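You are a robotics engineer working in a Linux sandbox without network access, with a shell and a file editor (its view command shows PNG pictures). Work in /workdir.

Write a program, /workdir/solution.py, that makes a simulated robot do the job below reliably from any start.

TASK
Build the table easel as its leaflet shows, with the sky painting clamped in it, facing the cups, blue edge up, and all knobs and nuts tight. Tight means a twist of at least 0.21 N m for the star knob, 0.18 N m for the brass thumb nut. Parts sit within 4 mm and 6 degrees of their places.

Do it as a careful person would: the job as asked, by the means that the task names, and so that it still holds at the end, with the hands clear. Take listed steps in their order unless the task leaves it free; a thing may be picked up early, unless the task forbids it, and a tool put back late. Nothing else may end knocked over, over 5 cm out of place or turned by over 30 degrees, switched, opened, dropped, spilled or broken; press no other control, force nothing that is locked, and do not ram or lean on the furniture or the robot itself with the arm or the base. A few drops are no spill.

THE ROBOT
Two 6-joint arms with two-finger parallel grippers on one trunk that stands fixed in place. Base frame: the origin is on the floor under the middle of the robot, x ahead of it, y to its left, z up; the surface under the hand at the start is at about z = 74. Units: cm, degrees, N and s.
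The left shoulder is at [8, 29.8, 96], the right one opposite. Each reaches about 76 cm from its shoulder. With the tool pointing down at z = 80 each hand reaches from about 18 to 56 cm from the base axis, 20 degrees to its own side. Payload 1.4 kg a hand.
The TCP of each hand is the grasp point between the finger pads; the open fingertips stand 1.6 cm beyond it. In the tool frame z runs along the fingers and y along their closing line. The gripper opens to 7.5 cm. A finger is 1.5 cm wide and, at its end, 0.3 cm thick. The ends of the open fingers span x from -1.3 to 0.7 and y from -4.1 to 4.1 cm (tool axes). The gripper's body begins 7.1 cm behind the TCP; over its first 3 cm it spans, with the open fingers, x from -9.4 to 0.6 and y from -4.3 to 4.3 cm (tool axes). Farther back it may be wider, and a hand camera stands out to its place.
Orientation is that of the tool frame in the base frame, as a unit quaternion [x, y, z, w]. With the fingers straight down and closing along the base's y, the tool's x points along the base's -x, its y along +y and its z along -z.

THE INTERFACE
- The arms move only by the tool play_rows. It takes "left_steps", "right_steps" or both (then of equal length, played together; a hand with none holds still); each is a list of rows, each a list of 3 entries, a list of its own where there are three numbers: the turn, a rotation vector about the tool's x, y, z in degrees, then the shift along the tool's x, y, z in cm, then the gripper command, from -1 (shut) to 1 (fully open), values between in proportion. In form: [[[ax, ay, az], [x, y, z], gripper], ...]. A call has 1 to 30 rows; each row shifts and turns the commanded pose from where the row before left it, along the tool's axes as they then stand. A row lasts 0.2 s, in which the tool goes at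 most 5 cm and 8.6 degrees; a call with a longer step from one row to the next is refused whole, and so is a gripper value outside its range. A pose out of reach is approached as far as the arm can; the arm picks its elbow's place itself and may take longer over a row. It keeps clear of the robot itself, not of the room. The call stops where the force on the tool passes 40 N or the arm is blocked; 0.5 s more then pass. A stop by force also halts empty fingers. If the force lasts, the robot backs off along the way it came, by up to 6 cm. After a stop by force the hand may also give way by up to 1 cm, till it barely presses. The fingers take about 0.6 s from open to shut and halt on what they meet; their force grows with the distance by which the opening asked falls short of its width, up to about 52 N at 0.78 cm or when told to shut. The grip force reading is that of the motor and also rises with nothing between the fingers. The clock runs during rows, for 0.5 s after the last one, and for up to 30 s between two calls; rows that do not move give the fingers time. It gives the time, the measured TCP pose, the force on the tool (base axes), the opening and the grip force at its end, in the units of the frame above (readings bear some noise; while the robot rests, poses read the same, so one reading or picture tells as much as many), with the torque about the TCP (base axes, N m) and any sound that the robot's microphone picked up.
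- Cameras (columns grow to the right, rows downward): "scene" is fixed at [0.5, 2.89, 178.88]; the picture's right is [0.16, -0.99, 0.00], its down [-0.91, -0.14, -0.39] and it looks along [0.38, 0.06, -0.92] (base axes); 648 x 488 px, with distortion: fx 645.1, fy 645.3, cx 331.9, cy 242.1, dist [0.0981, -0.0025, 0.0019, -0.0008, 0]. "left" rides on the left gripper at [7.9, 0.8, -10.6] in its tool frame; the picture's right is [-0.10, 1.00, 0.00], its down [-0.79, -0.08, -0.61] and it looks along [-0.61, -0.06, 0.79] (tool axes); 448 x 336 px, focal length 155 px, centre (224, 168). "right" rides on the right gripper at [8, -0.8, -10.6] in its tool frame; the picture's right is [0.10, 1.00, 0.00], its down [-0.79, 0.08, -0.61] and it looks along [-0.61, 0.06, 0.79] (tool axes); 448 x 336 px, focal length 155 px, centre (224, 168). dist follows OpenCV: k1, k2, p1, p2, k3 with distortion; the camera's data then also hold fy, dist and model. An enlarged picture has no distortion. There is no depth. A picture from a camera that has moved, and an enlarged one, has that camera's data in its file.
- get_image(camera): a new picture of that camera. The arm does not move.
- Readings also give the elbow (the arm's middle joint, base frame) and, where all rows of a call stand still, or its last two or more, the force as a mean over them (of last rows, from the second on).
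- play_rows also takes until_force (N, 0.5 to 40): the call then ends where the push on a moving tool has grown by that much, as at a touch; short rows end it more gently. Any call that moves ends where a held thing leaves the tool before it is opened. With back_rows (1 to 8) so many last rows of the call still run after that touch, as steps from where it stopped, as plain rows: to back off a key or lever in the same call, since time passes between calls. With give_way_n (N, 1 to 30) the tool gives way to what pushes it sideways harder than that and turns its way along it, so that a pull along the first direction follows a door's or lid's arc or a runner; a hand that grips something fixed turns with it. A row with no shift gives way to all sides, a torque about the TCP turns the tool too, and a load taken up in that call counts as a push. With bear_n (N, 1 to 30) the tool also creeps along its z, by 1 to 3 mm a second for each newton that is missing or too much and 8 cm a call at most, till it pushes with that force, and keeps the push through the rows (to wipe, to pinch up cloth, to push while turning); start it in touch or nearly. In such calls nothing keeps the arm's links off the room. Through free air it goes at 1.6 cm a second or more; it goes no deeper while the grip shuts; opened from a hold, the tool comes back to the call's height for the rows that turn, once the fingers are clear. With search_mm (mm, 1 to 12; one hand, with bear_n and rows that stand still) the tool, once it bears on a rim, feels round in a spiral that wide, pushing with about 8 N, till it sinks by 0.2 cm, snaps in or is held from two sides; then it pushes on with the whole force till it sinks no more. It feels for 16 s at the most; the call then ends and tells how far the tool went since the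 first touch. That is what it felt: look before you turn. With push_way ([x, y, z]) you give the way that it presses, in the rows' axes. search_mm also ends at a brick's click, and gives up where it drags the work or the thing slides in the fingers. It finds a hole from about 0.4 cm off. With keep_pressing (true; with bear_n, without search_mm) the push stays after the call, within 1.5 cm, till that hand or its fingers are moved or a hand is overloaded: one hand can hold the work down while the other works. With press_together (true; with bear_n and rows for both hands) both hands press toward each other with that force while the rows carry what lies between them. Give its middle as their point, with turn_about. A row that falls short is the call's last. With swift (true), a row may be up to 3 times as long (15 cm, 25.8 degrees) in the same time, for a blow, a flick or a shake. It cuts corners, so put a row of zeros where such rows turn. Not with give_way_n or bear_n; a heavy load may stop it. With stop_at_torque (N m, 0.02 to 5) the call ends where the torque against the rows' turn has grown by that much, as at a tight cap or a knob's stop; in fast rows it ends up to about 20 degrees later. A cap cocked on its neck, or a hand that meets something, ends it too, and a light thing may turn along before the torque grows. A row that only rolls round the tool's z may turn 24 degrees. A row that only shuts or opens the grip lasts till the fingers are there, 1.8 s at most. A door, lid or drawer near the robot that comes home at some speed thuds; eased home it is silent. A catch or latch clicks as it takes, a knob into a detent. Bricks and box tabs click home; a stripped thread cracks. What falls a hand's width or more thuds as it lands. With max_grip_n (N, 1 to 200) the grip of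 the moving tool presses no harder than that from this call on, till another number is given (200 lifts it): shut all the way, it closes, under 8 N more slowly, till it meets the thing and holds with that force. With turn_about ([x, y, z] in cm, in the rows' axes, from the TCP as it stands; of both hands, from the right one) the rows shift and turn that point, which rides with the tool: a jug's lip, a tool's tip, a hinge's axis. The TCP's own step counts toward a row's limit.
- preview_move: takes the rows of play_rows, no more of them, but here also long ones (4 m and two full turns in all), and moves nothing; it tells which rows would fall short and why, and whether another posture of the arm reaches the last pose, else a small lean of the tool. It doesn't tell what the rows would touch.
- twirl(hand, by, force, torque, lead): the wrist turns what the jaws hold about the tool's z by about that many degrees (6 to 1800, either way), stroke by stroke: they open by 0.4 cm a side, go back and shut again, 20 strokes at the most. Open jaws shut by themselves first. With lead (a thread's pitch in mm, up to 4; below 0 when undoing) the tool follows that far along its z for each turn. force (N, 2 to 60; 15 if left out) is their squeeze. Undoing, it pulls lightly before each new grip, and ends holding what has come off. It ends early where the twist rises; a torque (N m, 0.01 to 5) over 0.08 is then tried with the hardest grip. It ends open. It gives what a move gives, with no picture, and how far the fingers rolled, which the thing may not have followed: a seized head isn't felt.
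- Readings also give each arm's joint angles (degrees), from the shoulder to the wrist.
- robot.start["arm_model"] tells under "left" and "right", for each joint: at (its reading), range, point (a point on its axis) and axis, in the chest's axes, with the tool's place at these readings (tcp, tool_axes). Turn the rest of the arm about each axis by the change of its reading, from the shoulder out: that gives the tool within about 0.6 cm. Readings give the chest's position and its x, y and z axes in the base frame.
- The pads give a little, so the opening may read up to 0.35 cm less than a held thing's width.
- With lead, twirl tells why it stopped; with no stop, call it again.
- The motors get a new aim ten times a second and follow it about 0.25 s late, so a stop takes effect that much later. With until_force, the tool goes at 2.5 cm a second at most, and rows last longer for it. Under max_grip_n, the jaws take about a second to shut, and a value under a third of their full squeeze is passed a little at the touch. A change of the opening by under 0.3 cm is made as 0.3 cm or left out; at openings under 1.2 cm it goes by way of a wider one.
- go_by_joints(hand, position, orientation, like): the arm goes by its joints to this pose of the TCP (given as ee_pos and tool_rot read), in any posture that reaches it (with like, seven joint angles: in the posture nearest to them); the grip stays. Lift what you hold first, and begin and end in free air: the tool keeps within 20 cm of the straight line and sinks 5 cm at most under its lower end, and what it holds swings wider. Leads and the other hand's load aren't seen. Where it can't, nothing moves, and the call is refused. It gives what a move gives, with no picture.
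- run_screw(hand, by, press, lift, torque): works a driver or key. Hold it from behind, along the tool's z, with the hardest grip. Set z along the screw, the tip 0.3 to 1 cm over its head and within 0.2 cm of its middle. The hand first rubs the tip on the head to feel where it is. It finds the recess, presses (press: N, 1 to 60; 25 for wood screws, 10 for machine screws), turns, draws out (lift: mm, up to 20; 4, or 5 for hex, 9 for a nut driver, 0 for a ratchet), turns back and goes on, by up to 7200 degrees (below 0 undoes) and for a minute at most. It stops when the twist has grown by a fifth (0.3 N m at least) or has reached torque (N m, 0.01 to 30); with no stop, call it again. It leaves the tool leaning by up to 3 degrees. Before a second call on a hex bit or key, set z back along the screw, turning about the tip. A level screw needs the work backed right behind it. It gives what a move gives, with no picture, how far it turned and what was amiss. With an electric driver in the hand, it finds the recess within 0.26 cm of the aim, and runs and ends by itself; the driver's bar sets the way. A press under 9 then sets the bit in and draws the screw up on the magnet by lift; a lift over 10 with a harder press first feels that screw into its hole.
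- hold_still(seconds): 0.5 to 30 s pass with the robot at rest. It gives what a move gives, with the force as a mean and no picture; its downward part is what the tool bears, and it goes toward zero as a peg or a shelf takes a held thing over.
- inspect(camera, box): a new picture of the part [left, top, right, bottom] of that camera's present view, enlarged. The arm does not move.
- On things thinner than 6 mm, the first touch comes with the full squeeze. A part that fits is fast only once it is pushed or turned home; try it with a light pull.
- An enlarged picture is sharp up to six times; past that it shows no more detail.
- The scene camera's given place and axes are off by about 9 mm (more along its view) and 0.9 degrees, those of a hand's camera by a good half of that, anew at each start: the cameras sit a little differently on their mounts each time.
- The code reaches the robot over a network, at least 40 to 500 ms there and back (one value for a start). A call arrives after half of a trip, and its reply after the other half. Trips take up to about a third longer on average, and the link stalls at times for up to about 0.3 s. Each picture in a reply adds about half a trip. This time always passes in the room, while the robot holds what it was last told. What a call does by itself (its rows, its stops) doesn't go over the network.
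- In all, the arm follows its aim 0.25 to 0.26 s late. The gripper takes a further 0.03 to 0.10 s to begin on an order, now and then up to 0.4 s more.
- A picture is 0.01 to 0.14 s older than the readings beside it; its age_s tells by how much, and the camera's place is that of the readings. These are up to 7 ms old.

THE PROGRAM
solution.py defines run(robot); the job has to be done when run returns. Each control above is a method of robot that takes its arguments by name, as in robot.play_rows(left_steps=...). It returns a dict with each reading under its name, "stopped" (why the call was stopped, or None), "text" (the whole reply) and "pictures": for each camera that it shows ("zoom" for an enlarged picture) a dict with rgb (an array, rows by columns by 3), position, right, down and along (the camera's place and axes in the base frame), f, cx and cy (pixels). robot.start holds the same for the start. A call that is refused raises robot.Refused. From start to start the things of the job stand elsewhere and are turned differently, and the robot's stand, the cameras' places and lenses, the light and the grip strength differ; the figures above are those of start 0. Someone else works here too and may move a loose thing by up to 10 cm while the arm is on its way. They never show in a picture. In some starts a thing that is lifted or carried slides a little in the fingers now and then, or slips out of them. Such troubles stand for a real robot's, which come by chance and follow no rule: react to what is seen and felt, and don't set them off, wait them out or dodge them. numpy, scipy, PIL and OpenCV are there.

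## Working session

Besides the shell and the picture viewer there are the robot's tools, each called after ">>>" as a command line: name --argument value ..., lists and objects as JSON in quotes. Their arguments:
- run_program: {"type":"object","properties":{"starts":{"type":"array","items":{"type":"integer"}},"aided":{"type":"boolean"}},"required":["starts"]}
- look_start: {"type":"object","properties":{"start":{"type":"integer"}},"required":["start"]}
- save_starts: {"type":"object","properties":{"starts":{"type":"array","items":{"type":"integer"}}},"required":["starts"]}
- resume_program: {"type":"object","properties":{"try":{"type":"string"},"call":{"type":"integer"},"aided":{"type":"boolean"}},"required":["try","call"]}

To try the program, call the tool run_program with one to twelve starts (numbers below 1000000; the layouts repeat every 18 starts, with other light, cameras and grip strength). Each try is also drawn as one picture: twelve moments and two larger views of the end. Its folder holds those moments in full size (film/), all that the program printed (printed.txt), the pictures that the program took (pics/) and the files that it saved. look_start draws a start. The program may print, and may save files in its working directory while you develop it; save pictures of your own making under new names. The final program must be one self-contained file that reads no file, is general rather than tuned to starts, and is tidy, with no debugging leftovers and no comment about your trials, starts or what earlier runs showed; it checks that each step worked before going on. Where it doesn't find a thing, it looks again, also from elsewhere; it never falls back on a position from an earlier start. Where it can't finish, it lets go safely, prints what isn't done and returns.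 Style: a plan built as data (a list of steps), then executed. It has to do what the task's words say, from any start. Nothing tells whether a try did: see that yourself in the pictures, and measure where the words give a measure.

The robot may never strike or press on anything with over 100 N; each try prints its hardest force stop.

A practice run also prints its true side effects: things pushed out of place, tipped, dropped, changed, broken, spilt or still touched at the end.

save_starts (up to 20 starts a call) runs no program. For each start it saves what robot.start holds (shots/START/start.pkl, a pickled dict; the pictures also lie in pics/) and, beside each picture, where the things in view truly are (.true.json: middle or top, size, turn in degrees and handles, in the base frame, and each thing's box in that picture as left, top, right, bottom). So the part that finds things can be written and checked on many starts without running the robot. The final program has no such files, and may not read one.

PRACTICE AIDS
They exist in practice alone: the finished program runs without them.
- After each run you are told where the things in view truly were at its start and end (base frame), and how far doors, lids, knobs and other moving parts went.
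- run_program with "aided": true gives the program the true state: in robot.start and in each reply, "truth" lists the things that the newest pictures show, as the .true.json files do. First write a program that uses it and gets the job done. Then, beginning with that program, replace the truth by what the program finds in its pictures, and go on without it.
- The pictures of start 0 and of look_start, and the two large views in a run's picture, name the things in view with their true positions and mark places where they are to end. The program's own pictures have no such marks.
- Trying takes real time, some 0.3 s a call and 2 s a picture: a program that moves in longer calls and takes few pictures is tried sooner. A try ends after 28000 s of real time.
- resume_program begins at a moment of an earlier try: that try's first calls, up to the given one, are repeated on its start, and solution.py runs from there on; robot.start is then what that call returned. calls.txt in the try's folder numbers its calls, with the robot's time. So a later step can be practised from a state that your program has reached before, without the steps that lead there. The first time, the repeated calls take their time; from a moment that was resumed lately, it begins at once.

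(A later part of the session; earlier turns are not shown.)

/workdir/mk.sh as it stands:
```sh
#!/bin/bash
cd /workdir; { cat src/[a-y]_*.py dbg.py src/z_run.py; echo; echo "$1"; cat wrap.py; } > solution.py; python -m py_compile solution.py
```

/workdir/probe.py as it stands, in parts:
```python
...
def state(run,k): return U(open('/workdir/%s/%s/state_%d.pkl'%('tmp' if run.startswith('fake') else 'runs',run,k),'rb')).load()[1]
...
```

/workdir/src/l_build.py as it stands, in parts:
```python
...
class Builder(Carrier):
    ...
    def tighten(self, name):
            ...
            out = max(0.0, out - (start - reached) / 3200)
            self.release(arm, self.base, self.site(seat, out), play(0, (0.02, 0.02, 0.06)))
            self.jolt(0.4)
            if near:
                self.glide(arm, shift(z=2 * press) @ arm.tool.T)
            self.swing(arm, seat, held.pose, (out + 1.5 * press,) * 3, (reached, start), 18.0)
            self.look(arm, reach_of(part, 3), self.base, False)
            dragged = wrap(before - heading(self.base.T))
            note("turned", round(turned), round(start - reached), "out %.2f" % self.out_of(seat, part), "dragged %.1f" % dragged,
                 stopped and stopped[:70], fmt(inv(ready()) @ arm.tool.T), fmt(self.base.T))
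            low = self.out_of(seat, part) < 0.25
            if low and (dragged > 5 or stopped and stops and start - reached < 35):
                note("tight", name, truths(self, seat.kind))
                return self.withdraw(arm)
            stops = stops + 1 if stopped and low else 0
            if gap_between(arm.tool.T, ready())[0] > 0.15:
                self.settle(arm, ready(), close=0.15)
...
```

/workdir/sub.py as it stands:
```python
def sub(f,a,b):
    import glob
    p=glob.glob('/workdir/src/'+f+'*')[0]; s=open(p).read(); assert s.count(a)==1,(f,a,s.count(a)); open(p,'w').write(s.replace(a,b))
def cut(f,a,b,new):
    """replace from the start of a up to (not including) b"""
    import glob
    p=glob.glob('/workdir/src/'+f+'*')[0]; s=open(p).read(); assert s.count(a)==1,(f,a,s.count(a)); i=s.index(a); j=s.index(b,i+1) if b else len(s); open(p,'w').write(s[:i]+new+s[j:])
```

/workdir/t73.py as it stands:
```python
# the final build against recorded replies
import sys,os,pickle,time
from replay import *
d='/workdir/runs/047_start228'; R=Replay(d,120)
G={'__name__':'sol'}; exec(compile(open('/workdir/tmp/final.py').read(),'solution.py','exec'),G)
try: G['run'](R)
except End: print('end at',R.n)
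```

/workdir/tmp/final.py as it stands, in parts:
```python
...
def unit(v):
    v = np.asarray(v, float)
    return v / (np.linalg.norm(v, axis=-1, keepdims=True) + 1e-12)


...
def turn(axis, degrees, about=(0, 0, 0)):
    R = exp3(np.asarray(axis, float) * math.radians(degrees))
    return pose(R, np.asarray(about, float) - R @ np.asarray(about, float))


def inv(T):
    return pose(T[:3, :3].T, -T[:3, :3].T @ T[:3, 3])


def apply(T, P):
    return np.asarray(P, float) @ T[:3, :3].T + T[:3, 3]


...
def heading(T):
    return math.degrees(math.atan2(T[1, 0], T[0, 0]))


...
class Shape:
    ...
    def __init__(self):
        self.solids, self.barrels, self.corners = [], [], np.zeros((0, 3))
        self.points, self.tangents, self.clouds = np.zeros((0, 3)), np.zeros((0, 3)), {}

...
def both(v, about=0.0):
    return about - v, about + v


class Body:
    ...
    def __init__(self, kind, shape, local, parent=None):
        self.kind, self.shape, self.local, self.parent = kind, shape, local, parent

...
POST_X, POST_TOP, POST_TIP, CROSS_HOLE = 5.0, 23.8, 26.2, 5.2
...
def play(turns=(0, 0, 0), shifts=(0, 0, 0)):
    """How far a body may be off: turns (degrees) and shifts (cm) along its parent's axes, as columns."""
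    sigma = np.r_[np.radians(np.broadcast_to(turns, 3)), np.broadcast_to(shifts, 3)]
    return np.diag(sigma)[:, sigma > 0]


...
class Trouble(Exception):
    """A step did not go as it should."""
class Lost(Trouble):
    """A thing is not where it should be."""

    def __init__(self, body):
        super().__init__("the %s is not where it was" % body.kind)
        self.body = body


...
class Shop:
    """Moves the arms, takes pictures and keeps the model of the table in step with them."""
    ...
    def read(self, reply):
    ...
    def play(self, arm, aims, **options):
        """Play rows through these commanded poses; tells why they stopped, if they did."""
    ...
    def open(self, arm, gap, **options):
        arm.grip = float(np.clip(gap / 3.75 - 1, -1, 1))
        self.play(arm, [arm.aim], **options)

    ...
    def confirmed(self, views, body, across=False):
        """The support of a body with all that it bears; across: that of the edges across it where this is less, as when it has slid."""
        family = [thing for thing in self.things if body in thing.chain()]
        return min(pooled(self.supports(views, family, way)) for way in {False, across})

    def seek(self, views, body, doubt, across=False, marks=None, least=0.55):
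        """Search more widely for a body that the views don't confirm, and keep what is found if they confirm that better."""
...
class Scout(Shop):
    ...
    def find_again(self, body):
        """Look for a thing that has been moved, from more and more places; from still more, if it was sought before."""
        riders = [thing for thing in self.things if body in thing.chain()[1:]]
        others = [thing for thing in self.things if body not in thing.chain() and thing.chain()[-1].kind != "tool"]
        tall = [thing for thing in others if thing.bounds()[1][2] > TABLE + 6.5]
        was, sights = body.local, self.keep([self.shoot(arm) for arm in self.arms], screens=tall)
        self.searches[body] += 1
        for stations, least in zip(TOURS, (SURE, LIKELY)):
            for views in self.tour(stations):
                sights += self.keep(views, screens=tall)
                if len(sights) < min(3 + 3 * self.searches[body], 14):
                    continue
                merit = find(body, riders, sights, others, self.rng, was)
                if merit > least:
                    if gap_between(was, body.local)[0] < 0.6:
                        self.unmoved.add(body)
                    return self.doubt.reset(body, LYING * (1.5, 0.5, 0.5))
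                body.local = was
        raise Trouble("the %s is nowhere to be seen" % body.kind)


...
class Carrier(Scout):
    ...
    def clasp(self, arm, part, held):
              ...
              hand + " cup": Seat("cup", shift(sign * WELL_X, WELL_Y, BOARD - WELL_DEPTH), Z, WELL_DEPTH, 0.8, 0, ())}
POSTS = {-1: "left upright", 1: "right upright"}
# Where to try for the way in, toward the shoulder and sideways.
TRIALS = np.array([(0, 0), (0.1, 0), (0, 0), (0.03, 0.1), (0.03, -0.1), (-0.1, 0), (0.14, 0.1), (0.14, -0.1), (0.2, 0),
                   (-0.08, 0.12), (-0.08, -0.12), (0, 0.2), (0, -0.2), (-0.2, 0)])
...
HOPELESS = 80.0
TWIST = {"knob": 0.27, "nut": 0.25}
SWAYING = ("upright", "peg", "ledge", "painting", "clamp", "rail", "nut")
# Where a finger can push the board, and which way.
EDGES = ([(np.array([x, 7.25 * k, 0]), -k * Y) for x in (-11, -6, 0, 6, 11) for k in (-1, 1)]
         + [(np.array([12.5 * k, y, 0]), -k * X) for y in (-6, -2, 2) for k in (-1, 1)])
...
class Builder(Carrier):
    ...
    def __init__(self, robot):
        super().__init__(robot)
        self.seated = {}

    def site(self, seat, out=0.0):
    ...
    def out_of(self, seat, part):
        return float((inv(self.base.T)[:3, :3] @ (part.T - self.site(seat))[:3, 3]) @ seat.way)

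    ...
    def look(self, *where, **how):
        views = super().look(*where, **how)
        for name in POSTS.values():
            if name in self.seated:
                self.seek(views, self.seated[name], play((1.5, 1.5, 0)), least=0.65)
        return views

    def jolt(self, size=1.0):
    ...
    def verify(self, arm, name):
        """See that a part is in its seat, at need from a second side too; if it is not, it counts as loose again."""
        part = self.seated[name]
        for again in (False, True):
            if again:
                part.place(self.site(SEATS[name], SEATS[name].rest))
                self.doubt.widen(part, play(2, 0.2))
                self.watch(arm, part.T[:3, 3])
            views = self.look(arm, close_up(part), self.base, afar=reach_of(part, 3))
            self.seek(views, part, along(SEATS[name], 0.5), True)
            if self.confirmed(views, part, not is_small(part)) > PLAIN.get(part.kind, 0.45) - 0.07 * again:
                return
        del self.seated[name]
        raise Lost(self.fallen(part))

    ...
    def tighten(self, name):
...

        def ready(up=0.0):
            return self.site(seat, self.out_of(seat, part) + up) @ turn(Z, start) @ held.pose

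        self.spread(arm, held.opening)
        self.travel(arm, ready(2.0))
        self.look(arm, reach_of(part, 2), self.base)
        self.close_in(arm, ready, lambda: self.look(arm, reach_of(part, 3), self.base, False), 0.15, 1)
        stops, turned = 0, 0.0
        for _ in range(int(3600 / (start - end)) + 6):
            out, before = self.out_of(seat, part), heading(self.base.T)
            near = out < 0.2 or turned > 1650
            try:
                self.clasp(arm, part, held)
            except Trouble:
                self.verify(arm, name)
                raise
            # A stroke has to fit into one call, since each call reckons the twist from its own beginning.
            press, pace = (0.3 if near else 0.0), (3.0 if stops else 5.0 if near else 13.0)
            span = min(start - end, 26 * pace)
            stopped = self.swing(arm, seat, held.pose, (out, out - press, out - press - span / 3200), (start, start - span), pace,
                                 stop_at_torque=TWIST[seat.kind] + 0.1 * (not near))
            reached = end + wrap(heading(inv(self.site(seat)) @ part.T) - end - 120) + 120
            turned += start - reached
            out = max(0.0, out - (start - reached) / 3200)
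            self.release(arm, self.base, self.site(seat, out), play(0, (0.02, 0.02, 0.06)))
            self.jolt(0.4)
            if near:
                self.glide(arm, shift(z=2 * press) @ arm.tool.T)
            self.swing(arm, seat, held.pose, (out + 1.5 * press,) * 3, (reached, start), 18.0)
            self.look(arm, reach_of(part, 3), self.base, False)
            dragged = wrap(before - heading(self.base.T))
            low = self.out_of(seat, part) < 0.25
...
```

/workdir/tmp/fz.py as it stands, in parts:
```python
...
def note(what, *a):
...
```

View /workdir/runs/051_start252/film.png

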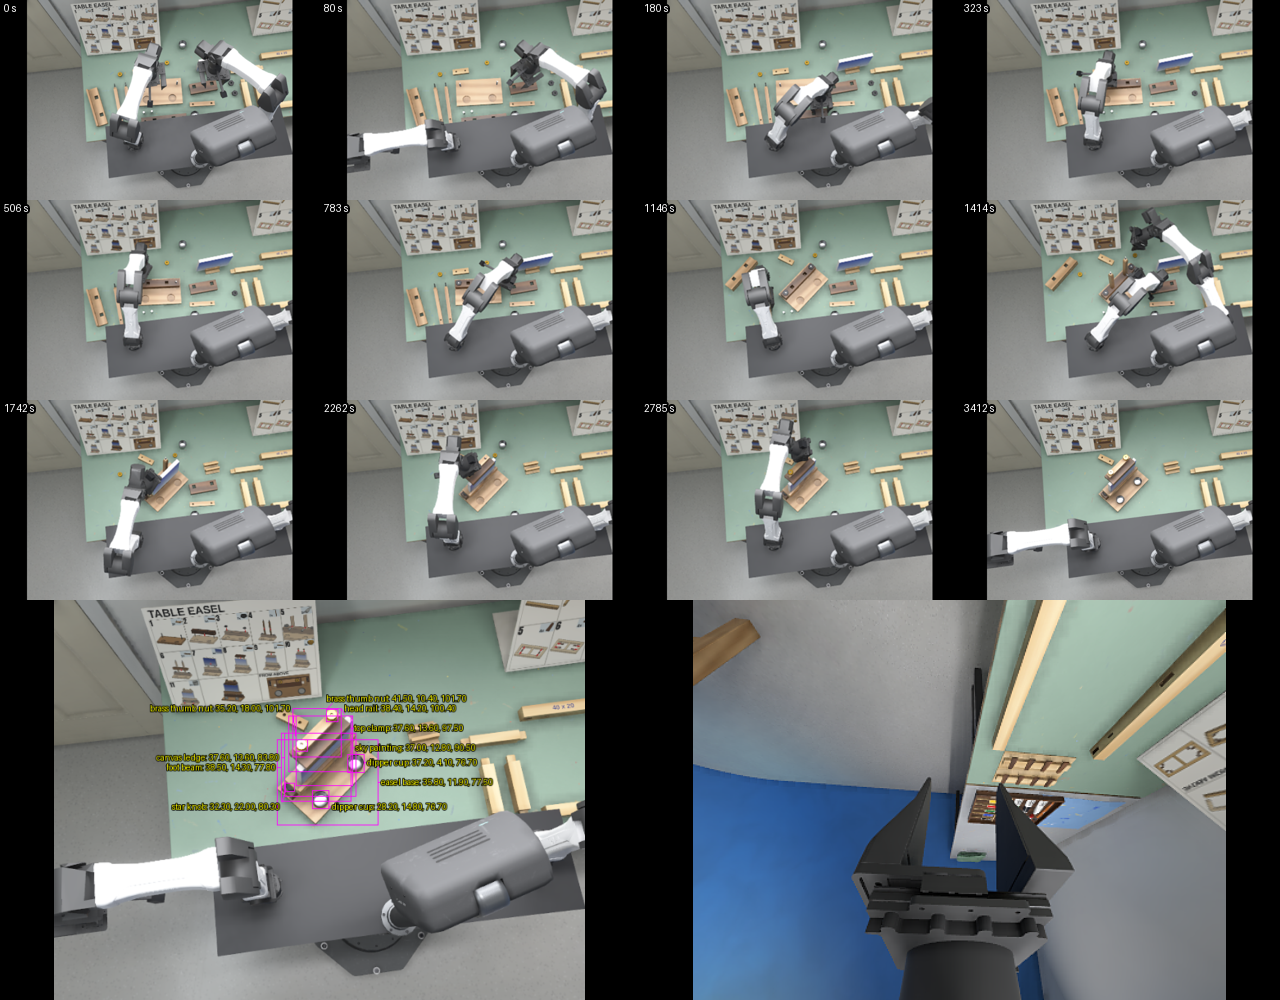

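```bash
cd /workdir; grep -a "#34[5-9] \|#35[0-3] " runs/051_start252/log.txt | cut -c1-170; echo; awk '/STEP 17/{f=1} f' runs/051_start251/log.txt | grep -a " seek \|STEP" | cut -c1-100 | head -40; grep -a "#116[4-6] \|#132[0-7] " runs/051_start251/log.txt | cut -c1-330; grep -a "#14[5-9][0-9] " runs/051_start251/log.txt | cut -c1-150 | head -24; cat probe.py | head -30
```

```text
 864 #345   play l 10  [37.32  6.16 81.32] F [-1.2, 1.3, -0.5] M [0.01, -0.03, -0.05] gap 4.39 
 868 #346   play l 10  [37.42  6.08 81.42] F [-2.8, 2.0, -0.6] M [0.01, -0.05, 0.04] gap 4.39 
 870 #347   play l 10  [37.34  6.28 81.31] F [1.7, -0.8, -0.8] M [-0.01, -0.02, 0.01] gap 4.39 
 872 #348   play l 1 {'max_grip_n': 200} [37.31  6.21 81.24] F [-1.3, 0.8, 0.4] M [-0.18, -0.17, 0.06] gap 2.99 
 878 #349   play l 29 {'swift': False, 'stop_at_torque': 0.27} [37.73  6.65 81.49] F [3.4, -0.7, 2.2] M [-0.46, -0.03, 0.04] gap 2.99 stopped in row 15 (left hand): the t
 879 #350   play l 1  [37.67  6.64 81.45] F [3.1, -0.7, -0.2] M [0.04, 0.0, -0.01] gap 4.4 
 880 #351   play l 1  [37.56  6.6  81.76] F [0.4, 0.4, -1.6] M [-0.03, -0.03, -0.04] gap 4.4 
 882 #352   play l 5 {'swift': True} [37.24  6.14 81.69] F [3.7, -2.7, -1.2] M [0.05, 0.03, -0.02] gap 4.4 
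 882 #353   study 138 base 0.16/274 beam 0.16/227 clamp 0.90/39 upright 0.62/16 upright 1.00/23 cup 0.64/22 knob 0.42/115 robot 1.00/84 robot 1.00/83
 882 #353   study 139 base 0.22/310 beam 0.24/152 clamp 0.90/39 upright 0.82/22 upright 0.69/16 cup 0.62/21 knob 0.79/113 robot 1.00/84 robot 1.00/83
 882 #353 seek base 0.19131832797427653 0.315702479338843
 882 #353 TROUBLE tighten the base is not where it was 

2488 #1015 STEP 17 mount head rail cpu 270 real 3294
2582 #1056 seek upright 0.5081967213114754 0.5081967213114754
2582 #1056 seek upright 0.5192307692307693 0.7551020408163265
2582 #1056 STEP 18 mount left nut cpu 278 real 3454
2640 #1077 seek upright 0.5384615384615384 0.8275862068965517
2640 #1080 seek upright 0.5168539325842697 0.75
2640 #1080 seek upright 0.38666666666666666 0.7341772151898734
2662 #1093 seek upright 0.5747126436781609 0.5747126436781609
2674 #1099 seek upright 0.5964912280701754 0.5964912280701754
2688 #1108 STEP 19 tighten left nut cpu 286 real 3627
2717 #1118 seek upright 0.6 0.6
2717 #1118 seek upright 0.3684210526315789 1.0
2812 #1161 seek upright 0.6363636363636364 0.6363636363636364
2822 #1166 seek upright 0.6097560975609756 0.8214285714285714
2833 #1173 seek upright 0.2765957446808511 0.8043478260869565
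2840 #1177 seek upright 0.3269230769230769 0.6956521739130435
2854 #1181 seek base 0.445364238410596 0.6241379310344828
2915 #1206 seek upright 0.5142857142857142 0.6944444444444444
2927 #1210 seek upright 0.3225806451612903 0.8
2947 #1219 seek upright 0.39473684210526316 0.638095238095238
2954 #1221 seek upright 0.5714285714285714 0.5714285714285714
2964 #1226 seek upright 0.5744680851063829 0.5744680851063829
2978 #1232 seek upright 0.6000000000000001 0.7708333333333334
3084 #1279 STEP 20 mount right nut cpu 311 real 4153
3139 #1300 seek upright 0.5 0.8571428571428571
3139 #1300 seek upright 0.5161290322580645 0.7058823529411765
3139 #1303 seek upright 0.23529411764705882 1.0
3139 #1303 seek upright 0.4972677595628415 0.7597402597402597
3188 #1327 seek upright 0.5714285714285714 0.75
3188 #1327 STEP 21 tighten right nut cpu 318 real 4268
3205 #1332 seek upright 0.5 0.8695652173913043
3205 #1332 seek upright 0.625 0.625
3266 #1356 seek upright 0.4482758620689655 0.84
3289 #1368 seek upright 0.4393939393939394 0.6
3289 #1368 seek nut 0.2875 0.6583850931677019
3314 #1375 seek upright 0.3333333333333333 0.7567567567567568
3323 #1378 seek upright 0.5833333333333334 0.9
3341 #1385 seek upright 0.6451612903225806 0.8695652173913043
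3357 #1394 seek upright 0.3333333333333333 0.7857142857142857
3357 #1394 seek nut 0.5 0.5
2819 #1164   play l 1  [ 37.27  22.38 103.43] F [-1.8, -0.4, -2.2] M [0.01, -0.07, 0.0] gap 3.88 
2822 #1165   play l 10 {'swift': True} [ 36.93  21.53 103.6 ] F [-3.4, 2.5, -2.2] M [-0.02, -0.05, -0.03] gap 3.88 
2822 #1166   study 308 clamp 0.98/186 upright 0.57/37 rail 0.98/222 painting 0.77/52 nut 0.97/95 robot 1.00/85 robot 1.00/83
2822 #1166   study 309 upright 0.79/24
2822 #1166 seek upright 0.6097560975609756 0.8214285714285714
2822 #1166 turned 1166 130 out 0.48 dragged 0.0 None [ 1.37 -1.06 -0.84] [0.7 0.1 0.3] [36.36 15.81 74.  ] [  0.    0.  -59.8]
3180 #1322   study 352 ledge 0.65/46 clamp 0.96/285 upright 0.77/88 upright 0.94/18 rail 0.97/593 painting 0.95/21 cup 0.86/37 cup 0.84/31 nut 0.97/99 nut 0.89/133
3180 #1322 seen 0.64 [ 0.33 -0.    0.64] [ 0.4 -1.9 -0.2] [36.63 15.6  74.  ] [  0.    0.  -59.4]
3185 #1323   play l 1  [ 41.84  13.73 103.91] F [2.6, -0.7, 2.2] M [0.06, 0.01, -0.03] gap 3.92 stops so far: 1, the hardest at 41 N
3188 #1324   play l 7  [ 42.01  13.65 108.08] F [-2.3, 1.6, -3.1] M [0.02, -0.03, -0.02] gap 3.92 stops so far: 1, the hardest at 41 N
3188 #1327   study 353 ledge 0.53/15 clamp 0.96/411 upright 0.53/73 upright 0.91/22 rail 0.98/541 painting 0.58/72 cup 0.82/39 cup 0.88/32 nut 0.90/125 nut 0.92/251 robot 0.84/91 robot 1.00/45
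3188 #1327   study 354 upright 0.73/44
3188 #1327 seek upright 0.5714285714285714 0.75
3188 #1327 seated right nut [-0.24 -0.93  0.66] [ 0.9 -0.2 30. ] 0.9215686274509803 0.8992248062015504 []
3188 #1327 STEP 21 tighten right nut cpu 318 real 4268
3188 #1327 stroke left [-0.32  0.    1.97] [  0. 145.   0.] 460.0 330.0
3512 #1450   play l 10  [ 45.82  15.42 104.76] F [2.7, -1.2, 1.3] M [0.01, 0.0, -0.02] gap 4.0 stops so far: 1, the hardest at 41 N
3512 #1452   study 398 base 0.10/21 ledge 0.85/62 clamp 0.81/165 upright 0.81/21 rail 0.93/272 painting 0.71/7 cup 1.00/14 cup 0.76/42 nut 0.99/79 nut
3512 #1452 align [ 0.1  -0.13  0.19] [-0.1  0.2  0.2]
3517 #1453   play l 10  [ 45.75  15.57 104.94] F [3.4, -0.5, 1.7] M [-0.02, 0.05, 0.0] gap 4.0 stops so far: 1, the hardest at 41 N
3521 #1454   play l 14  [ 45.8   15.61 103.6 ] F [-0.7, 0.2, -2.4] M [-0.02, -0.01, 0.04] gap 4.0 stops so far: 1, the hardest at 41 N
3524 #1455   play l 10  [ 45.88  15.68 103.6 ] F [0.5, -1.3, 2.4] M [0.03, 0.0, 0.03] gap 4.0 stops so far: 1, the hardest at 41 N
3527 #1456   play l 10  [ 45.9   15.41 103.33] F [-0.3, 0.1, -0.3] M [-0.02, 0.01, -0.02] gap 4.0 stops so far: 1, the hardest at 41 N
3528 #1457   play l 1 {'max_grip_n': 200} [ 45.88  15.49 103.31] F [3.5, -0.8, 2.8] M [-0.04, 0.13, 0.02] gap 2.44 stops so far: 1, the hardest at 41 
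3531 #1458   play l 7  [ 44.46  15.92 106.15] F [-5.7, 1.7, -17.3] M [-0.15, -0.18, -0.01] gap 2.4 stops so far: 1, the hardest at 41 N
3531 #1460   study 399 base 0.14/44 ledge 0.75/76 clamp 0.34/130 upright 0.31/65 rail 0.44/274 cup 0.64/44 cup 0.77/35 nut 0.46/99 nut 0.58/105
3531 #1460   study 400 upright 0.27/142
3531 #1460 seek upright 0.3235294117647059 0.3235294117647059
3531 #1460 lifted [ 0.15  0.02 -0.04] [-0.2 -2.8  0. ]
3535 #1461   play l 4  [ 46.26  16.35 105.68] F [-8.5, 2.9, -17.4] M [-0.1, 0.08, -0.08] gap 2.4 stops so far: 1, the hardest at 41 N
3535 #1461 watch 1.27 [ 32.72   4.52 111.38] [-97.5  97.5  45.5] [-14.56 -25.48   9.99]
3542 #1462   play r 29  [ 32.63   4.66 110.8 ] F [2.8, 1.3, 2.5] M [-0.04, 0.03, -0.02] gap 2.76 stops so far: 1, the hardest at 41 N
3542 #1463   study 401 base 0.31/13 beam 0.20/15 ledge 0.34/79 clamp 0.32/117 upright 0.43/23 rail 0.37/97 painting 0.15/66 nut 0.57/21 nut 0.75/8 rob
3542 #1463   study 402 upright 0.29/14
3542 #1463 seek upright 0.39285714285714285 0.39285714285714285
3542 #1466   study 403 base 0.06/31 ledge 0.04/26 clamp 0.36/289 upright 0.24/148 rail 0.36/507 cup 0.92/13 cup 0.86/42 nut 0.48/64 nut 0.73/142
3542 #1466   study 404 base 0.24/34 ledge 0.88/69 clamp 0.34/327 upright 0.34/135 rail 0.47/521 cup 1.00/13 cup 0.88/41 nut 0.53/70 nut 0.64/130
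3542 #1466 seek base 0.32683790965456155 0.434819897084048
3542 #1466 TROUBLE tighten the base is not where it was 
3542 #1468   study 405 base 0.14/50 beam 0.00/16 ledge 0.66/152 clamp 0.36/208 upright 0.39/38 rail 0.51/244 painting 0.21/75 cup 1.00/13 cup 0.85/41 
import pickle, builtins, os, time, numpy as np, sys
os.makedirs('/workdir/tmp/replay',exist_ok=True); code=open('/workdir/solution.py').read(); os.chdir('/workdir/tmp/replay')
G={'__name__':'sol'}; exec(compile(code,'solution.py','exec'),G); builtins._G=G
class U(pickle.Unpickler):
    def persistent_load(self,p): return None if p=='robot' else G['SHAPES'][p]
def state(run,k): return U(open('/workdir/%s/%s/state_%d.pkl'%('tmp' if run.startswith('fake') else 'runs',run,k),'rb')).load()[1]
globals().update({k:v for k,v in G.items() if not k.startswith('__')})
```

```bash
cd /workdir && cat > t82.py <<'E'
from probe import *
import glob,os
for run in ['051_start%d'%s for s in range(250,258)]+['050_start%d'%s for s in (243,244,245,246,248,249)]:
    out=[]
    for k in (18,19,20,21,22):
        if not os.path.exists('runs/%s/state_%d.pkl'%(run,k)): continue
        w=state(run,k); rail=w.seated['head rail']
        s=[]
        for sign,name in POSTS.items():
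            tip=apply(inv(w.base.T)@w.seated[name].T,(0,0,POST_TOP+0.6))
            holes=apply(rail.local,[(x,0,0.6) for x in (-5,5)]); h=holes[np.argmin(np.linalg.norm(holes-tip,axis=1))]
            s.append('%.2f,%.2f'%tuple((tip-h)[:2]))
        out.append(' '.join(s))
    print(run,' | '.join(out))
E
timeout 100 python t82.py; ls runs/051_start256/pics | tail -130 | head -40 | tr '\n' ' '
```

```text
051_start250 
051_start251 
051_start252 
051_start253 
051_start254 
051_start255 
051_start256 
051_start257 
050_start243 
050_start244 
050_start245 
050_start246 
050_start248 
050_start249 
876_left.json 876_left.png 878_left.json 878_left.png 884_left.json 884_left.png 886_left.json 886_left.png 887_zoom.json 887_zoom.png 889_left.json 889_left.png 890_zoom.json 890_zoom.png 893_left.json 893_left.png 894_zoom.json 894_zoom.png 896_left.json 896_left.png 897_zoom.json 897_zoom.png 902_left.json 902_left.png 903_zoom.json 903_zoom.png 906_left.json 906_left.png 907_zoom.json 907_zoom.png 910_left.json 910_left.png 911_zoom.json 911_zoom.png 914_left.json 914_left.png 915_zoom.json 915_zoom.png 918_left.json 918_left.png 
```

```bash
cd /workdir && ./mk.sh && cp solution.py tmp/debug.py && cp bak/final_v2.py solution.py && sed -i "s#/workdir/solution.py#/workdir/tmp/debug.py#" probe.py && sed -i "s#'runs/%s/state#'/workdir/runs/%s/state#" t82.py && grep -n "solution.py" fake.py t73.py; timeout 100 python t82.py; for r in 051_start256 050_start248; do awk '/STEP 20/{f=1} f' runs/$r/log.txt | grep -a " seek up" | cut -c1-60 | sed 's/\(0\.[0-9][0-9]\)[0-9]*/\1/g' | tr '\n' ';'; echo; done; for d in runs/0[45]*; do [ -f $d/log.txt ] && grep -a -q "nowhere" $d/log.txt && echo $d $(grep -a "nowhere" $d/log.txt | head -1 | cut -c1-70) $(grep -a STEP $d/log.txt | tail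 -1 | cut -c1-40); done; grep -n "def mark" -A16 src/d_view.py
```

```text
fake.py:1:"""python fake.py layouts... : runs solution.py on a kinematic robot whose world is the program's own model"""
fake.py:5:    G={'__name__':'sol'}; exec(compile(code,'solution.py','exec'),G); G['truths']=lambda *a:[]
fake.py:100:    code=open(os.environ.get('SRC','/workdir/solution.py')).read()
t73.py:5:G={'__name__':'sol'}; exec(compile(open('/workdir/tmp/final.py').read(),'solution.py','exec'),G)
051_start250 -0.02,-0.03 -0.02,-0.06 | 0.05,-0.08 -0.09,-0.13 | 0.16,-0.36 0.14,-0.18 | 0.02,-0.32 -0.00,-0.09 | 0.23,-0.70 -0.11,-0.38
051_start251 -0.09,-0.06 -0.16,0.03 | -0.08,-0.13 -0.12,-0.09 | -0.02,-0.18 0.03,-0.05 | -0.09,-0.13 0.17,0.98
051_start252 0.12,0.42 -0.05,0.42 | -0.07,0.04 0.10,0.01 | -0.09,-0.12 -0.09,-0.12 | 0.19,-0.42 -0.06,-0.05 | 0.03,-0.39 -0.09,-0.27
051_start253 -0.05,-0.09 -0.28,-0.80 | -0.06,-0.09 -0.89,-0.26 | 0.07,-0.46 -0.35,-0.66 | 0.02,-0.17 0.04,0.12 | 0.30,-0.12 -0.29,0.62
051_start254 -0.04,0.01 -0.00,-0.05 | -0.01,-0.01 0.05,0.01 | 0.11,-0.22 0.08,-0.02 | 0.39,-0.56 0.12,-0.60 | 0.51,-0.70 0.04,-0.68
051_start255 -0.05,-0.03 -0.04,-0.09 | -0.06,0.06 -0.61,-0.22 | 0.03,-0.24 0.17,-0.18 | 0.03,-0.15 0.09,-0.28 | 0.29,-0.54 -0.06,-0.29
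051_start256 0.06,-0.05 -0.01,-0.04 | 0.02,-0.06 -0.01,-0.03 | 0.09,-0.35 0.10,-0.26
051_start257 -0.02,0.00 -0.25,0.13 | 0.10,-0.06 0.24,-0.17 | 0.04,-0.42 0.12,-0.29 | 0.17,-0.72 -0.03,-0.34 | -0.08,-0.35 -0.17,-0.53
050_start243 -0.08,-0.04 0.03,0.06 | -0.05,-0.10 0.09,0.05 | 0.27,-0.18 0.11,0.05 | 0.04,-0.12 0.11,0.03 | 1.02,-0.54 0.15,-0.04
050_start244 0.03,-0.09 0.09,-0.13 | 0.01,-0.07 0.05,-0.07 | 0.08,-0.42 0.10,-0.10 | -0.16,1.04 0.06,-0.09 | -0.53,1.45 -0.14,-0.51
050_start245 -0.05,-0.03 -0.11,-0.06 | -0.03,-0.04 -0.05,-0.06 | 0.04,0.06 -0.00,0.05 | 0.01,0.06 -0.07,0.05 | -0.14,-0.10 -0.14,-0.11
050_start246 -0.10,-0.01 -0.02,-0.03 | -0.11,-0.02 -0.24,0.23 | 0.02,-0.17 0.52,0.47 | -0.00,-0.13 -0.03,-0.01 | -0.18,-0.12 -0.09,-0.32
050_start248 -0.02,-0.03 0.07,-0.10 | 0.01,-0.12 0.06,-0.08 | -0.00,-0.54 -0.29,-1.05
050_start249 -0.13,-0.07 -0.06,-0.11 | -0.07,-0.13 -0.02,-0.08 | 0.13,-0.25 -0.01,-0.03 | 0.02,-0.10 0.01,0.00 | -0.05,0.27 0.07,0.05
2050 #1070 seek upright 0.39 0.39;2060 #1075 seek upright 0.5 0.5;2156 #1120 seek upright 0.63 0.63;2156 #1120 seek upright 0.54 0.70;2156 #1123 seek upright 0.3 0.76;2156 #1123 seek upright 0.5 0.77;2184 #1146 seek upright 0.64 0.64;2214 #1171 seek upright 0.61 0.61;2247 #1194 seek upright 0.6 0.6;2278 #1214 seek upright 0.64 0.64;2290 #1221 seek upright 0.40 0.71;2299 #1230 seek upright 0.63 0.87;2303 #1232 seek upright 0.25 0.77;2303 #1232 seek upright 0.36 0.60;2303 #1235 seek upright 0.57 0.86;
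1878 #936 seek upright 0.37 0.82;1899 #945 seek upright 0.43 0.72;1899 #945 seek upright 0.61 0.61;1899 #948 seek upright 0.17 0.7;1899 #948 seek upright 0.56 0.56;1906 #952 seek upright 0.56 0.56;1910 #956 seek upright 0.54 0.54;1915 #960 seek upright 0.59 0.59;1927 #967 seek upright 0.45 0.65;1941 #977 seek upright 0.56 0.56;1952 #986 seek upright 0.57 0.57;1970 #998 seek upright 0.64 0.64;1975 #1002 seek upright 0.6 0.6;1982 #1007 seek upright 0.64 0.64;1991 #1013 seek upright 0.62 0.62;2004 #1020 seek upright 0.63 0.63;2019 #1033 seek upright 0.54 0.54;2039 #1048 seek upright 0.61 0.61;2044 #1052 seek upright 0.49 0.67;2053 #1059 seek upright 0.63 0.63;2121 #1097 seek upright 0.64 0.64;2130 #1103 seek upright 0.63 0.63;2138 #1108 seek upright 0.64 0.64;2149 #1115 seek upright 0.58 0.58;2156 #1120 seek upright 0.63 0.63;2176 #1134 seek upright 0.46 0.64;2181 #1136 seek upright 0.26 0.26;2181 #1136 seek upright 0.59 0.59;2181 #1139 seek upright 0.53 0.53;
runs/043_start175 1367 #666 TROUBLE mount the ledge is nowhere to be seen 1160 #570 STEP 14 mount ledge cpu 201 re
runs/050_start242 975 #442 TROUBLE tighten the base is nowhere to be seen 506 #260 STEP 5 tighten right knob cpu
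runs/050_start248 2278 #1181 TROUBLE mount the nut is nowhere to be seen 1851 #924 STEP 20 mount right nut cpu 29
runs/051_start251 3495 #1444 TROUBLE tighten the nut is nowhere to be seen 3188 #1327 STEP 21 tighten right nut cpu
runs/051_start256 2379 #1272 TROUBLE mount the nut is nowhere to be seen 2038 #1065 STEP 20 mount right nut cpu 2
```

```bash
cd /workdir && cat > t83.py <<'E'
from probe import *
import os
for run in ['051_start%d'%s for s in range(250,258)]+['050_start%d'%s for s in (243,244,245,246,248,249)]:
    out=[]
    for k,name in ((19,'left nut'),(21,'right nut')):
        if os.path.exists('/workdir/runs/%s/state_%d.pkl'%(run,k)):
            w=state(run,k); rail=w.seated['head rail']; p=w.seated[name].local[:3,3]
            holes=apply(rail.local,[(x,0,0.6) for x in (-5,5)]); h=holes[np.argmin(np.linalg.norm(holes-p,axis=1))]
            out.append('%5.2f,%5.2f'%tuple((p-h)[:2]))
    out.append('painting x '+' '.join('%5.2f'%state(run,k).seated['painting'].local[0,3] for k in (16,17,18,20)))
    print(run,' | '.join(out))
E
timeout 100 python t83.py; awk '/STEP 15/{f=1} /STEP 17/{f=0} f' runs/051_start255/log.txt | grep -a "STEP\|TROUBLE\|seen\|seated\|touch\|snug\|lifted\|entry\|stopped in" | cut -c1-170 | head -40; grep -n "^def turn" -A6 src/a_geom.py; grep -n "def mark" -A14 src/*.py | cut -c1-150; grep -n "^def play" -A5 src/*.py
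```

```text
051_start250  0.03,-0.06 | -0.04,-0.09 | painting x  0.08  0.17  0.15  0.18
051_start251 -0.08,-0.10 | -0.08, 0.08 | painting x -0.20 -0.29 -0.32 -0.46
051_start252 -0.04, 0.00 | -0.03,-0.01 | painting x  0.06  0.12  0.18  0.63
051_start253 -0.08,-0.08 |  0.04, 0.06 | painting x -0.00 -0.04 -0.01 -0.12
051_start254 -0.02, 0.01 |  0.10,-0.33 | painting x -0.11 -0.14 -0.09 -0.27
051_start255 -0.09, 0.02 | -0.01, 0.02 | painting x -0.05 -0.00 -0.03 -0.17
051_start256  0.00,-0.04 | painting x  0.01  0.15  0.19  0.41
051_start257  0.06,-0.06 | -0.05,-0.32 | painting x -0.10  0.01 -0.04  0.27
050_start243 -0.04, 0.01 |  0.16, 0.07 | painting x -0.14 -0.13 -0.15 -0.13
050_start244 -0.04,-0.04 |  0.06,-0.08 | painting x  0.04  0.15  0.20  0.25
050_start245 -0.06,-0.05 | -0.11, 0.06 | painting x  0.15  0.26  0.27  0.38
050_start246 -0.10, 0.01 | -0.09, 0.01 | painting x -0.01  0.02 -0.02  0.03
050_start248 -0.07,-0.04 | painting x -0.02 -0.03  0.01  0.05
050_start249 -0.10,-0.11 | -0.04, 0.04 | painting x -0.01  0.08  0.15 -0.06
2379 #1044 STEP 15 mount painting cpu 296 real 3132
2397 #1051 TROUBLE mount the painting is not where it was 
2441 #1072 lifted [0.12 0.01 0.06] [-0.  -0.5 -0.2]
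2447 #1075 seen 3.14 [-0.55 -2.53  3.14] [-0.1 -0.3 -0.4] [40.78 17.97 74.  ] [  0.    0.  -47.4]
2453 #1078 seen 3.17 [0.03 0.01 3.17] [-0.1  0.1 -0. ] [40.79 17.98 74.  ] [  0.    0.  -47.4]
2464 #1083 seen 2.38 [0.08 0.03 2.38] [ 0.1 -0.  -0. ] [40.78 17.98 74.  ] [  0.    0.  -47.4]
2474 #1088 seen 2.34 [-0.09  0.02  2.34] [0.3 0.2 0.1] [40.78 17.97 74.  ] [  0.    0.  -47.5]
2481 #1090 entry [0. 0.] 1.0 0.9319518710194501 [-0.06 -0.    0.93] [-0.1  0.2  0.2]
2481 #1092 seen 0.83 [-0.03 -0.05  0.83] [-0.3  0.1 -0. ] [40.79 17.96 74.  ] [  0.    0.  -47.4]
2486 #1095 seen -0.24 [ 0.    0.   -0.24] [-0.  -0.1  0.1] [40.8  17.95 74.  ] [  0.    0.  -47.4]
2490 #1099 seated painting [ 0.03 -0.05 -0.35] [ 2.1 -0.6  0. ] 0.8953168044077136 0.8288288288288288 []
2490 #1099 STEP 16 mount top clamp cpu 311 real 3340
2509 #1106 TROUBLE mount the clamp is not where it was 
2564 #1129 lifted [0.06 0.   0.03] [ 0.1 -0.5 -0.3]
2574 #1133 seen 7.22 [-0.21 -0.15  7.22] [-0.2 -0.3 -0.6] [40.81 17.93 74.  ] [  0.    0.  -47.3]
2582 #1137 seen 6.18 [-0.21  0.03  6.18] [-0.2  0.3 -0. ] [40.82 17.89 74.  ] [  0.    0.  -47.3]
2586 #1140 seen 6.18 [-0.11  0.02  6.18] [ 0.   0.  -0.1] [40.83 17.9  74.  ] [  0.    0.  -47.3]
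2593 #1141 entry [0. 0.] 1.8000000000000007 1.8504897557691748 [ 0.11 -0.1   1.85] [ 0.   0.1 -0. ]
2593 #1143 seen 1.82 [ 0.05 -0.02  1.82] [-0.   0.   0.4] [40.84 17.88 74.  ] [  0.    0.  -47.3]
2600 #1147 seen -0.11 [ 0.1  -0.   -0.11] [ 0.3 -0.6 -0. ] [40.85 17.85 74.  ] [  0.    0.  -47.3]
2604 #1151 seated top clamp [ 0.06 -0.   -0.16] [-1.4 -0.3  0.2] 0.9175946547884187 0.8502994011976048 []
42:def turn(axis, degrees, about=(0, 0, 0)):
43-    R = exp3(np.asarray(axis, float) * math.radians(degrees))
44-    return pose(R, np.asarray(about, float) - R @ np.asarray(about, float))
45-
46-
47-def inv(T):
48-    return pose(T[:3, :3].T, -T[:3, :3].T @ T[:3, 3])
src/e_arm.py:139:    def mark(self):
src/e_arm.py-140-        return self.P.copy(), {key: key.errors.copy() if isinstance(key, Arm) else key.local for key in self.spans}
src/e_arm.py-141-
src/e_arm.py-142-    def rewind(self, mark):
src/e_arm.py-143-        self.P, values = mark
src/e_arm.py-144-        for key, value in values.items():
src/e_arm.py-145-            if isinstance(key, Arm):
src/e_arm.py-146-                key.errors = value
src/e_arm.py-147-                key.update()
src/e_arm.py-148-            else:
src/e_arm.py-149-                key.local = value
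src/e_arm.py-150-
src/e_arm.py-151-    def fade(self, arm, keep):
src/e_arm.py-152-        """The passing part of an arm's error is renewed as the arm moves."""
src/e_arm.py-153-        rows = np.arange(len(self.P))[self.spans[arm]][PASSING]
src/d_view.py:128:def play(turns=(0, 0, 0), shifts=(0, 0, 0)):
src/d_view.py-129-    """How far a body may be off: turns (degrees) and shifts (cm) along its parent's axes, as columns."""
src/d_view.py-130-    sigma = np.r_[np.radians(np.broadcast_to(turns, 3)), np.broadcast_to(shifts, 3)]
src/d_view.py-131-    return np.diag(sigma)[:, sigma > 0]
src/d_view.py-132-
src/d_view.py-133-
```

```bash
cd /workdir && cat > p84.py <<'E'
from sub import *
sub('l_build', '''        for name in POSTS.values():
            if name in self.seated:
                self.seek(views, self.seated[name], play((1.5, 1.5, 0)), least=0.65)
        return views
''', '''        posts, rail = [self.seated[name] for name in POSTS.values() if name in self.seated], self.seated.get("head rail")
        if rail:
            self.seek(views, rail, play((0, 0, 1), (0.4, 0.4, 0)))
        for post in posts:
            if rail and self.confirmed(views, rail) > 0.55:
                self.tie(post, rail)
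            else:
                self.seek(views, post, play((1.5, 1.5, 0)), least=0.65)
        return views

    @staticmethod
    def tie(post, rail):
        """Lean an upright so that its stud stands in the rail's hole: the rail shows far better than what is under it."""
        height = POST_TOP + 0.6
        offs = apply(rail.local, [(x, 0, 0.6) for x in both(POST_X)]) - apply(post.local, (0, 0, height))
        off = min(offs * (1, 1, 0), key=np.linalg.norm)
        excess = np.linalg.norm(off) - RAIL_PLAY
        if excess > 0:
            post.local = turn(np.cross(Z, unit(off)), math.degrees(excess / height), post.local[:3, 3]) @ post.local
''')
sub('l_build', '''POSTS = {-1: "left upright", 1: "right upright"}
''', '''POSTS = {-1: "left upright", 1: "right upright"}
RAIL_PLAY = 0.08
''')
sub('l_build', '''TWIST = {"knob": 0.27, "nut": 0.25}
''', '''TWIST = {"knob": 0.27, "nut": 0.25}
# About how far a knob turns from its first bite till it is tight.
RUN_DOWN = {"knob": 2180}
''')
sub('l_build', '''        self.seated = {}
''', '''        self.seated, self.turned = {}, collections.Counter()
''')
sub('l_build', '''        del self.seated[name]
        raise Lost''', '''        del self.seated[name], self.turned[name]
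        raise Lost''')
sub('l_build', '''        stops, turned = 0, 0.0
        for _ in range(int(3600 / (start - end)) + 6):
            out, before = self.out_of(seat, part), heading(self.base.T)
            near = out < 0.2 or turned > 1650
            try:
                self.clasp(arm, part, held)
            except Trouble:
                self.verify(arm, name)
                raise
            # A stroke has to fit into one call, since each call reckons the twist from its own beginning.
            press, pace = (0.3 if near else 0.0), (3.0 if stops else 5.0 if near else 13.0)
            span = min(start - end, 26 * pace)
''', '''        stops = 0
        for _ in range(int(3600 / (start - end)) + 10):
            out, before, turned = self.out_of(seat, part), heading(self.base.T), self.turned[name]
            near = out < 0.2 or turned > 1650
            try:
                self.clasp(arm, part, held)
            except Trouble:
                if turned < 360:
                    self.verify(arm, name)
                raise
            # A stroke has to fit into one call, since each call reckons the twist from its own beginning;
            # and the last ones are short, since the light board turns along with a tight knob.
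            press, pace = (0.3 if near else 0.0), (3.0 if stops else 5.0 if near else 13.0)
            span = min(start - end, 26 * pace, 18 if stops else max(30, abs(RUN_DOWN.get(part.kind, math.inf) - turned) - 20))
''')
sub('l_build', '''            turned += start - reached
''', '''            self.turned[name] += start - reached
''')
sub('l_build', 'note("turned", round(turned),', 'note("turned", round(self.turned[name]),')
sub('h_shop', '''    def __init__(self, body):
        super().__init__("the %s is not where it was" % body.kind)
''', '''    def __init__(self, body, how="not where it was"):
        super().__init__("the %s is %s" % (body.kind, how))
''')
sub('i_scout', '''raise Trouble("the %s is nowhere to be seen" % body.kind)''', '''raise Lost(body, "nowhere to be seen")''')
E
python p84.py && ./mk.sh && cp solution.py tmp/debug.py && python fin.py tmp/final.py && cp bak/final_v2.py solution.py && export SRC=/workdir/tmp/debug.py && (PUT='w.turned=collections.Counter()' K='TROUBLE|turned|tight|BUG' STATE=050_start243:2 UPTO=4 timeout 60 python fake.py 9 > f1.txt 2>&1 &) ; PUT='w.turned=collections.Counter()' K='TROUBLE|tight|BUG|entry|seated' SRC=/workdir/tmp/debug.py DRIFT=1 STATE=051_start256:17 timeout 60 python fake.py 4 > f2.txt 2>&1; cut -c1-150 f1.txt | tail -24; cut -c1-150 f2.txt | tail -22; cat > t85.py <<'E'
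from probe import *
for k in (20,21,22,23,24): print(k, state('051_start255',k).seated['painting'].local[:3,3].round(2))
w=state('050_start248',20); rail=w.seated['head rail']
for n in POSTS.values():
    p=w.seated[n]; a=apply(p.local,(0,0,24.4)); w.tie(p,rail); print(a.round(2), apply(p.local,(0,0,24.4)).round(2), p.local[:3,3].round(2), apply(rail.local,[(x,0,.6) for x in (-5,5)]).round(2).tolist())
E
python t85.py
```

```text
undefined set()
lines 2678 longest 140
The easel is built.
== 9 2s sim 202 pics 50 calls 84
  32 #12 STEP 3 tighten left knob cpu 1
 160 #70 tight left knob []
 202 #84 STEP 5 tighten right knob cpu 2
 202 #84 STEP 19 tighten left nut cpu 2
 202 #84 STEP 21 tighten right nut cpu 2
The easel is built.
== 4 9s sim 610 pics 134 calls 252
   0 #0 STEP 3 tighten left knob cpu 0
   0 #0 STEP 5 tighten right knob cpu 0
  36 #11 entry [0. 0.] 1.5999999999999985 1.6047713173671667 [-0.01 -0.02  1.6 ] [-0.  -0.  -0.1]
  44 #15 seated head rail [-0.  -0.  -0.2] [ 0.  0. -0.] 1.0 1.0 []
  80 #25 entry [-0.2  -0.09] 0.5999999999999985 0.6000110288416636 [-0.  -0.   0.6] [-0. -0. -0.]
  83 #27 seated left nut [-0.  -0.   0.6] [ 0.  0. 30.] 1.0 1.0 []
  83 #27 STEP 19 tighten left nut cpu 1
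 266 #112 tight left nut []
 302 #123 entry [-0.21 -0.07] 0.5999999999999985 0.6018872739862076 [-0.   -0.01  0.6 ] [-0. -0. -0.]
 305 #125 seated right nut [-0.  -0.   0.6] [ 0.  0. 15.] 1.0 1.0 []
 305 #125 STEP 21 tighten right nut cpu 3
 495 #218 tight right nut []
 540 #231 entry [ 0.02 -0.08] 0.19999999999999996 0.19988316627296854 [0.  0.  0.2] [ 0. -0. -0.]
 543 #233 seated left cup [-0.   0.   0.2] [ 0.  0. 90.] 1.0 1.0 []
 587 #245 entry [-0.   -0.08] 0.19999999999999996 0.20026038571347726 [0.  0.  0.2] [ 0. -0.  0.]
 593 #248 seated right cup [ 0.   0.  -0.2] [ 0.  0. 90.] 1.0 1.0 []
20 [-0.17  1.98  9.94]
21 [-0.16  2.05  9.94]
22 [-0.36  2.07  9.94]
23 [-0.4   2.2   9.92]
24 [-0.6   2.04  9.95]
[-5.04  3.55 26.49] [-5.04  4.01 26.49] [-5.09  3.72  2.09] [[-5.04, 4.09, 26.4], [4.96, 4.07, 26.43]]
[ 4.67  3.02 26.42] [ 4.94  4.   26.43] [4.93 3.71 2.03] [[-5.04, 4.09, 26.4], [4.96, 4.07, 26.43]]
```

```bash
cd /workdir && for d in runs/051_start* runs/050_start24[3-69]; do awk '/STEP 18/{f=1} /STEP 22/{f=0} f && / study /{for(i=1;i<NF;i++) if($i=="rail"){split($(i+1),a,"/"); n++; if(a[1]<0.55){ if(a[2]>100) big++; else small++}}} END{printf "%d/%d/%d ", big, small, n}' $d/log.txt; done; echo; python - <<'E'
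from sub import *
sub('l_build', '''        posts, rail = [self.seated[name] for name in POSTS.values() if name in self.seated], self.seated.get("head rail")
        if rail:
            self.seek(views, rail, play((0, 0, 1), (0.4, 0.4, 0)))
        for post in posts:
''', '''        rail = self.seated.get("head rail")
        for post in [self.seated[name] for name in POSTS.values() if name in self.seated]:
''')
E
./mk.sh && cp solution.py tmp/debug.py && python fin.py tmp/final.py && cp tmp/final.py bak/final_v3.py && cp -r src bak/src_0337 && python - <<'E'
import calendar,time
s=open('/workdir/tmp/debug.py').read()
now=time.gmtime(); stop=calendar.timegm((now.tm_year,now.tm_mon,now.tm_mday,3,58,30))
s+='''

UPPER_WORKS = ["right upright", "left upright", "head rail", "left nut", "right nut"]
PLAN = PLAN[:6] + [("face_easel", UPPER_WORKS), ("mount", "right upright"), ("mount", "left upright"), ("mount", "head rail"),
                   ("mount", "left nut"), ("mount", "right nut"), ("tighten", "left nut"), ("stand_clear",)]
import time as _time
_read, _run, _t0 = Shop.read, run, _time.time()
def _guarded(self, reply):
    if _time.time() > %d or _time.time() - _t0 > %d:
        raise SystemExit("practice time is up")
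    return _read(self, reply)
Shop.read = _guarded
def run(robot):
    _run(robot)
    raise SystemExit("partial practice plan ended")
''' % (stop, stop-time.time()-20)
open('/workdir/solution.py','w').write(s); print(stop-time.time())
E
grep -n "def note" -A14 tmp/debug.py | head -30; grep -n "def checkpoint" -A22 tmp/debug.py | grep -n "time"
```

```text
0/0/55 10/8/87 1/0/69 0/0/78 0/0/51 0/0/57 1/0/70 1/0/65 0/0/57 0/0/66 0/0/61 0/0/56 0/0/58 
undefined set()
lines 2676 longest 140
1333.38405585289
2653:def note(what, *a):
2654-    if what == "play":
2655-        side, n, options, r = a; _NOW[0] = r["time"]
2656-        extra = " | ".join(l for l in r["text"].split("\n") if l and not l.startswith(("time", "left_", "right_", "chest", "truth", "left joints", "right joints")))[:300]
2657-        say("  play", side[0], n, options or "", np.array(r[side + "_ee_pos"]), "F", r[side + "_wrist_force"], "M", r[side + "_torque"], "gap", r[side + "_finger_gap"], extra)
2658-    elif what == "study":
2659-        views, shares, shop = a; _N[0] += 1
2660-        say("  study", _N[0], " ".join("%s %.2f/%d" % (b.kind, s, n) for b, (s, n) in shares.items()))
2661-        scr = shop.screens(); ims = [_draw(v, list(shares), scr) for v in views]
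2662-        h = max(i.shape[0] for i in ims)
2663-        cv2.imwrite("v%03d.jpg" % _N[0], np.hstack([np.pad(i, ((0, h - len(i)), (0, 0), (0, 0))) for i in ims])[..., ::-1])
2664-    elif what != "try":
2665-        say(what, *a)
2666-NAMES = {'easel base': 'base', 'foot beam': 'beam', 'star knob': 'knob', 'easel upright': 'upright', 'ledge peg': 'peg', 'canvas ledge': 'ledge', 'sky painting': 'painting', 'top clamp': 'clamp', 'head rail': 'rail', 'brass thumb nut': 'nut', 'dipper cup': 'cup'}
2667-def truth_pose(t):
3:2701-    _P(open("state_%s.pkl" % k, "wb")).dump((_C[0], w)); say("STEP", k, *step[:1], step[1] if len(step) > 1 and isinstance(step[1], str) else "", "cpu %.0f real %.0f" % (_time.process_time(), _time.time() - _T0))
```

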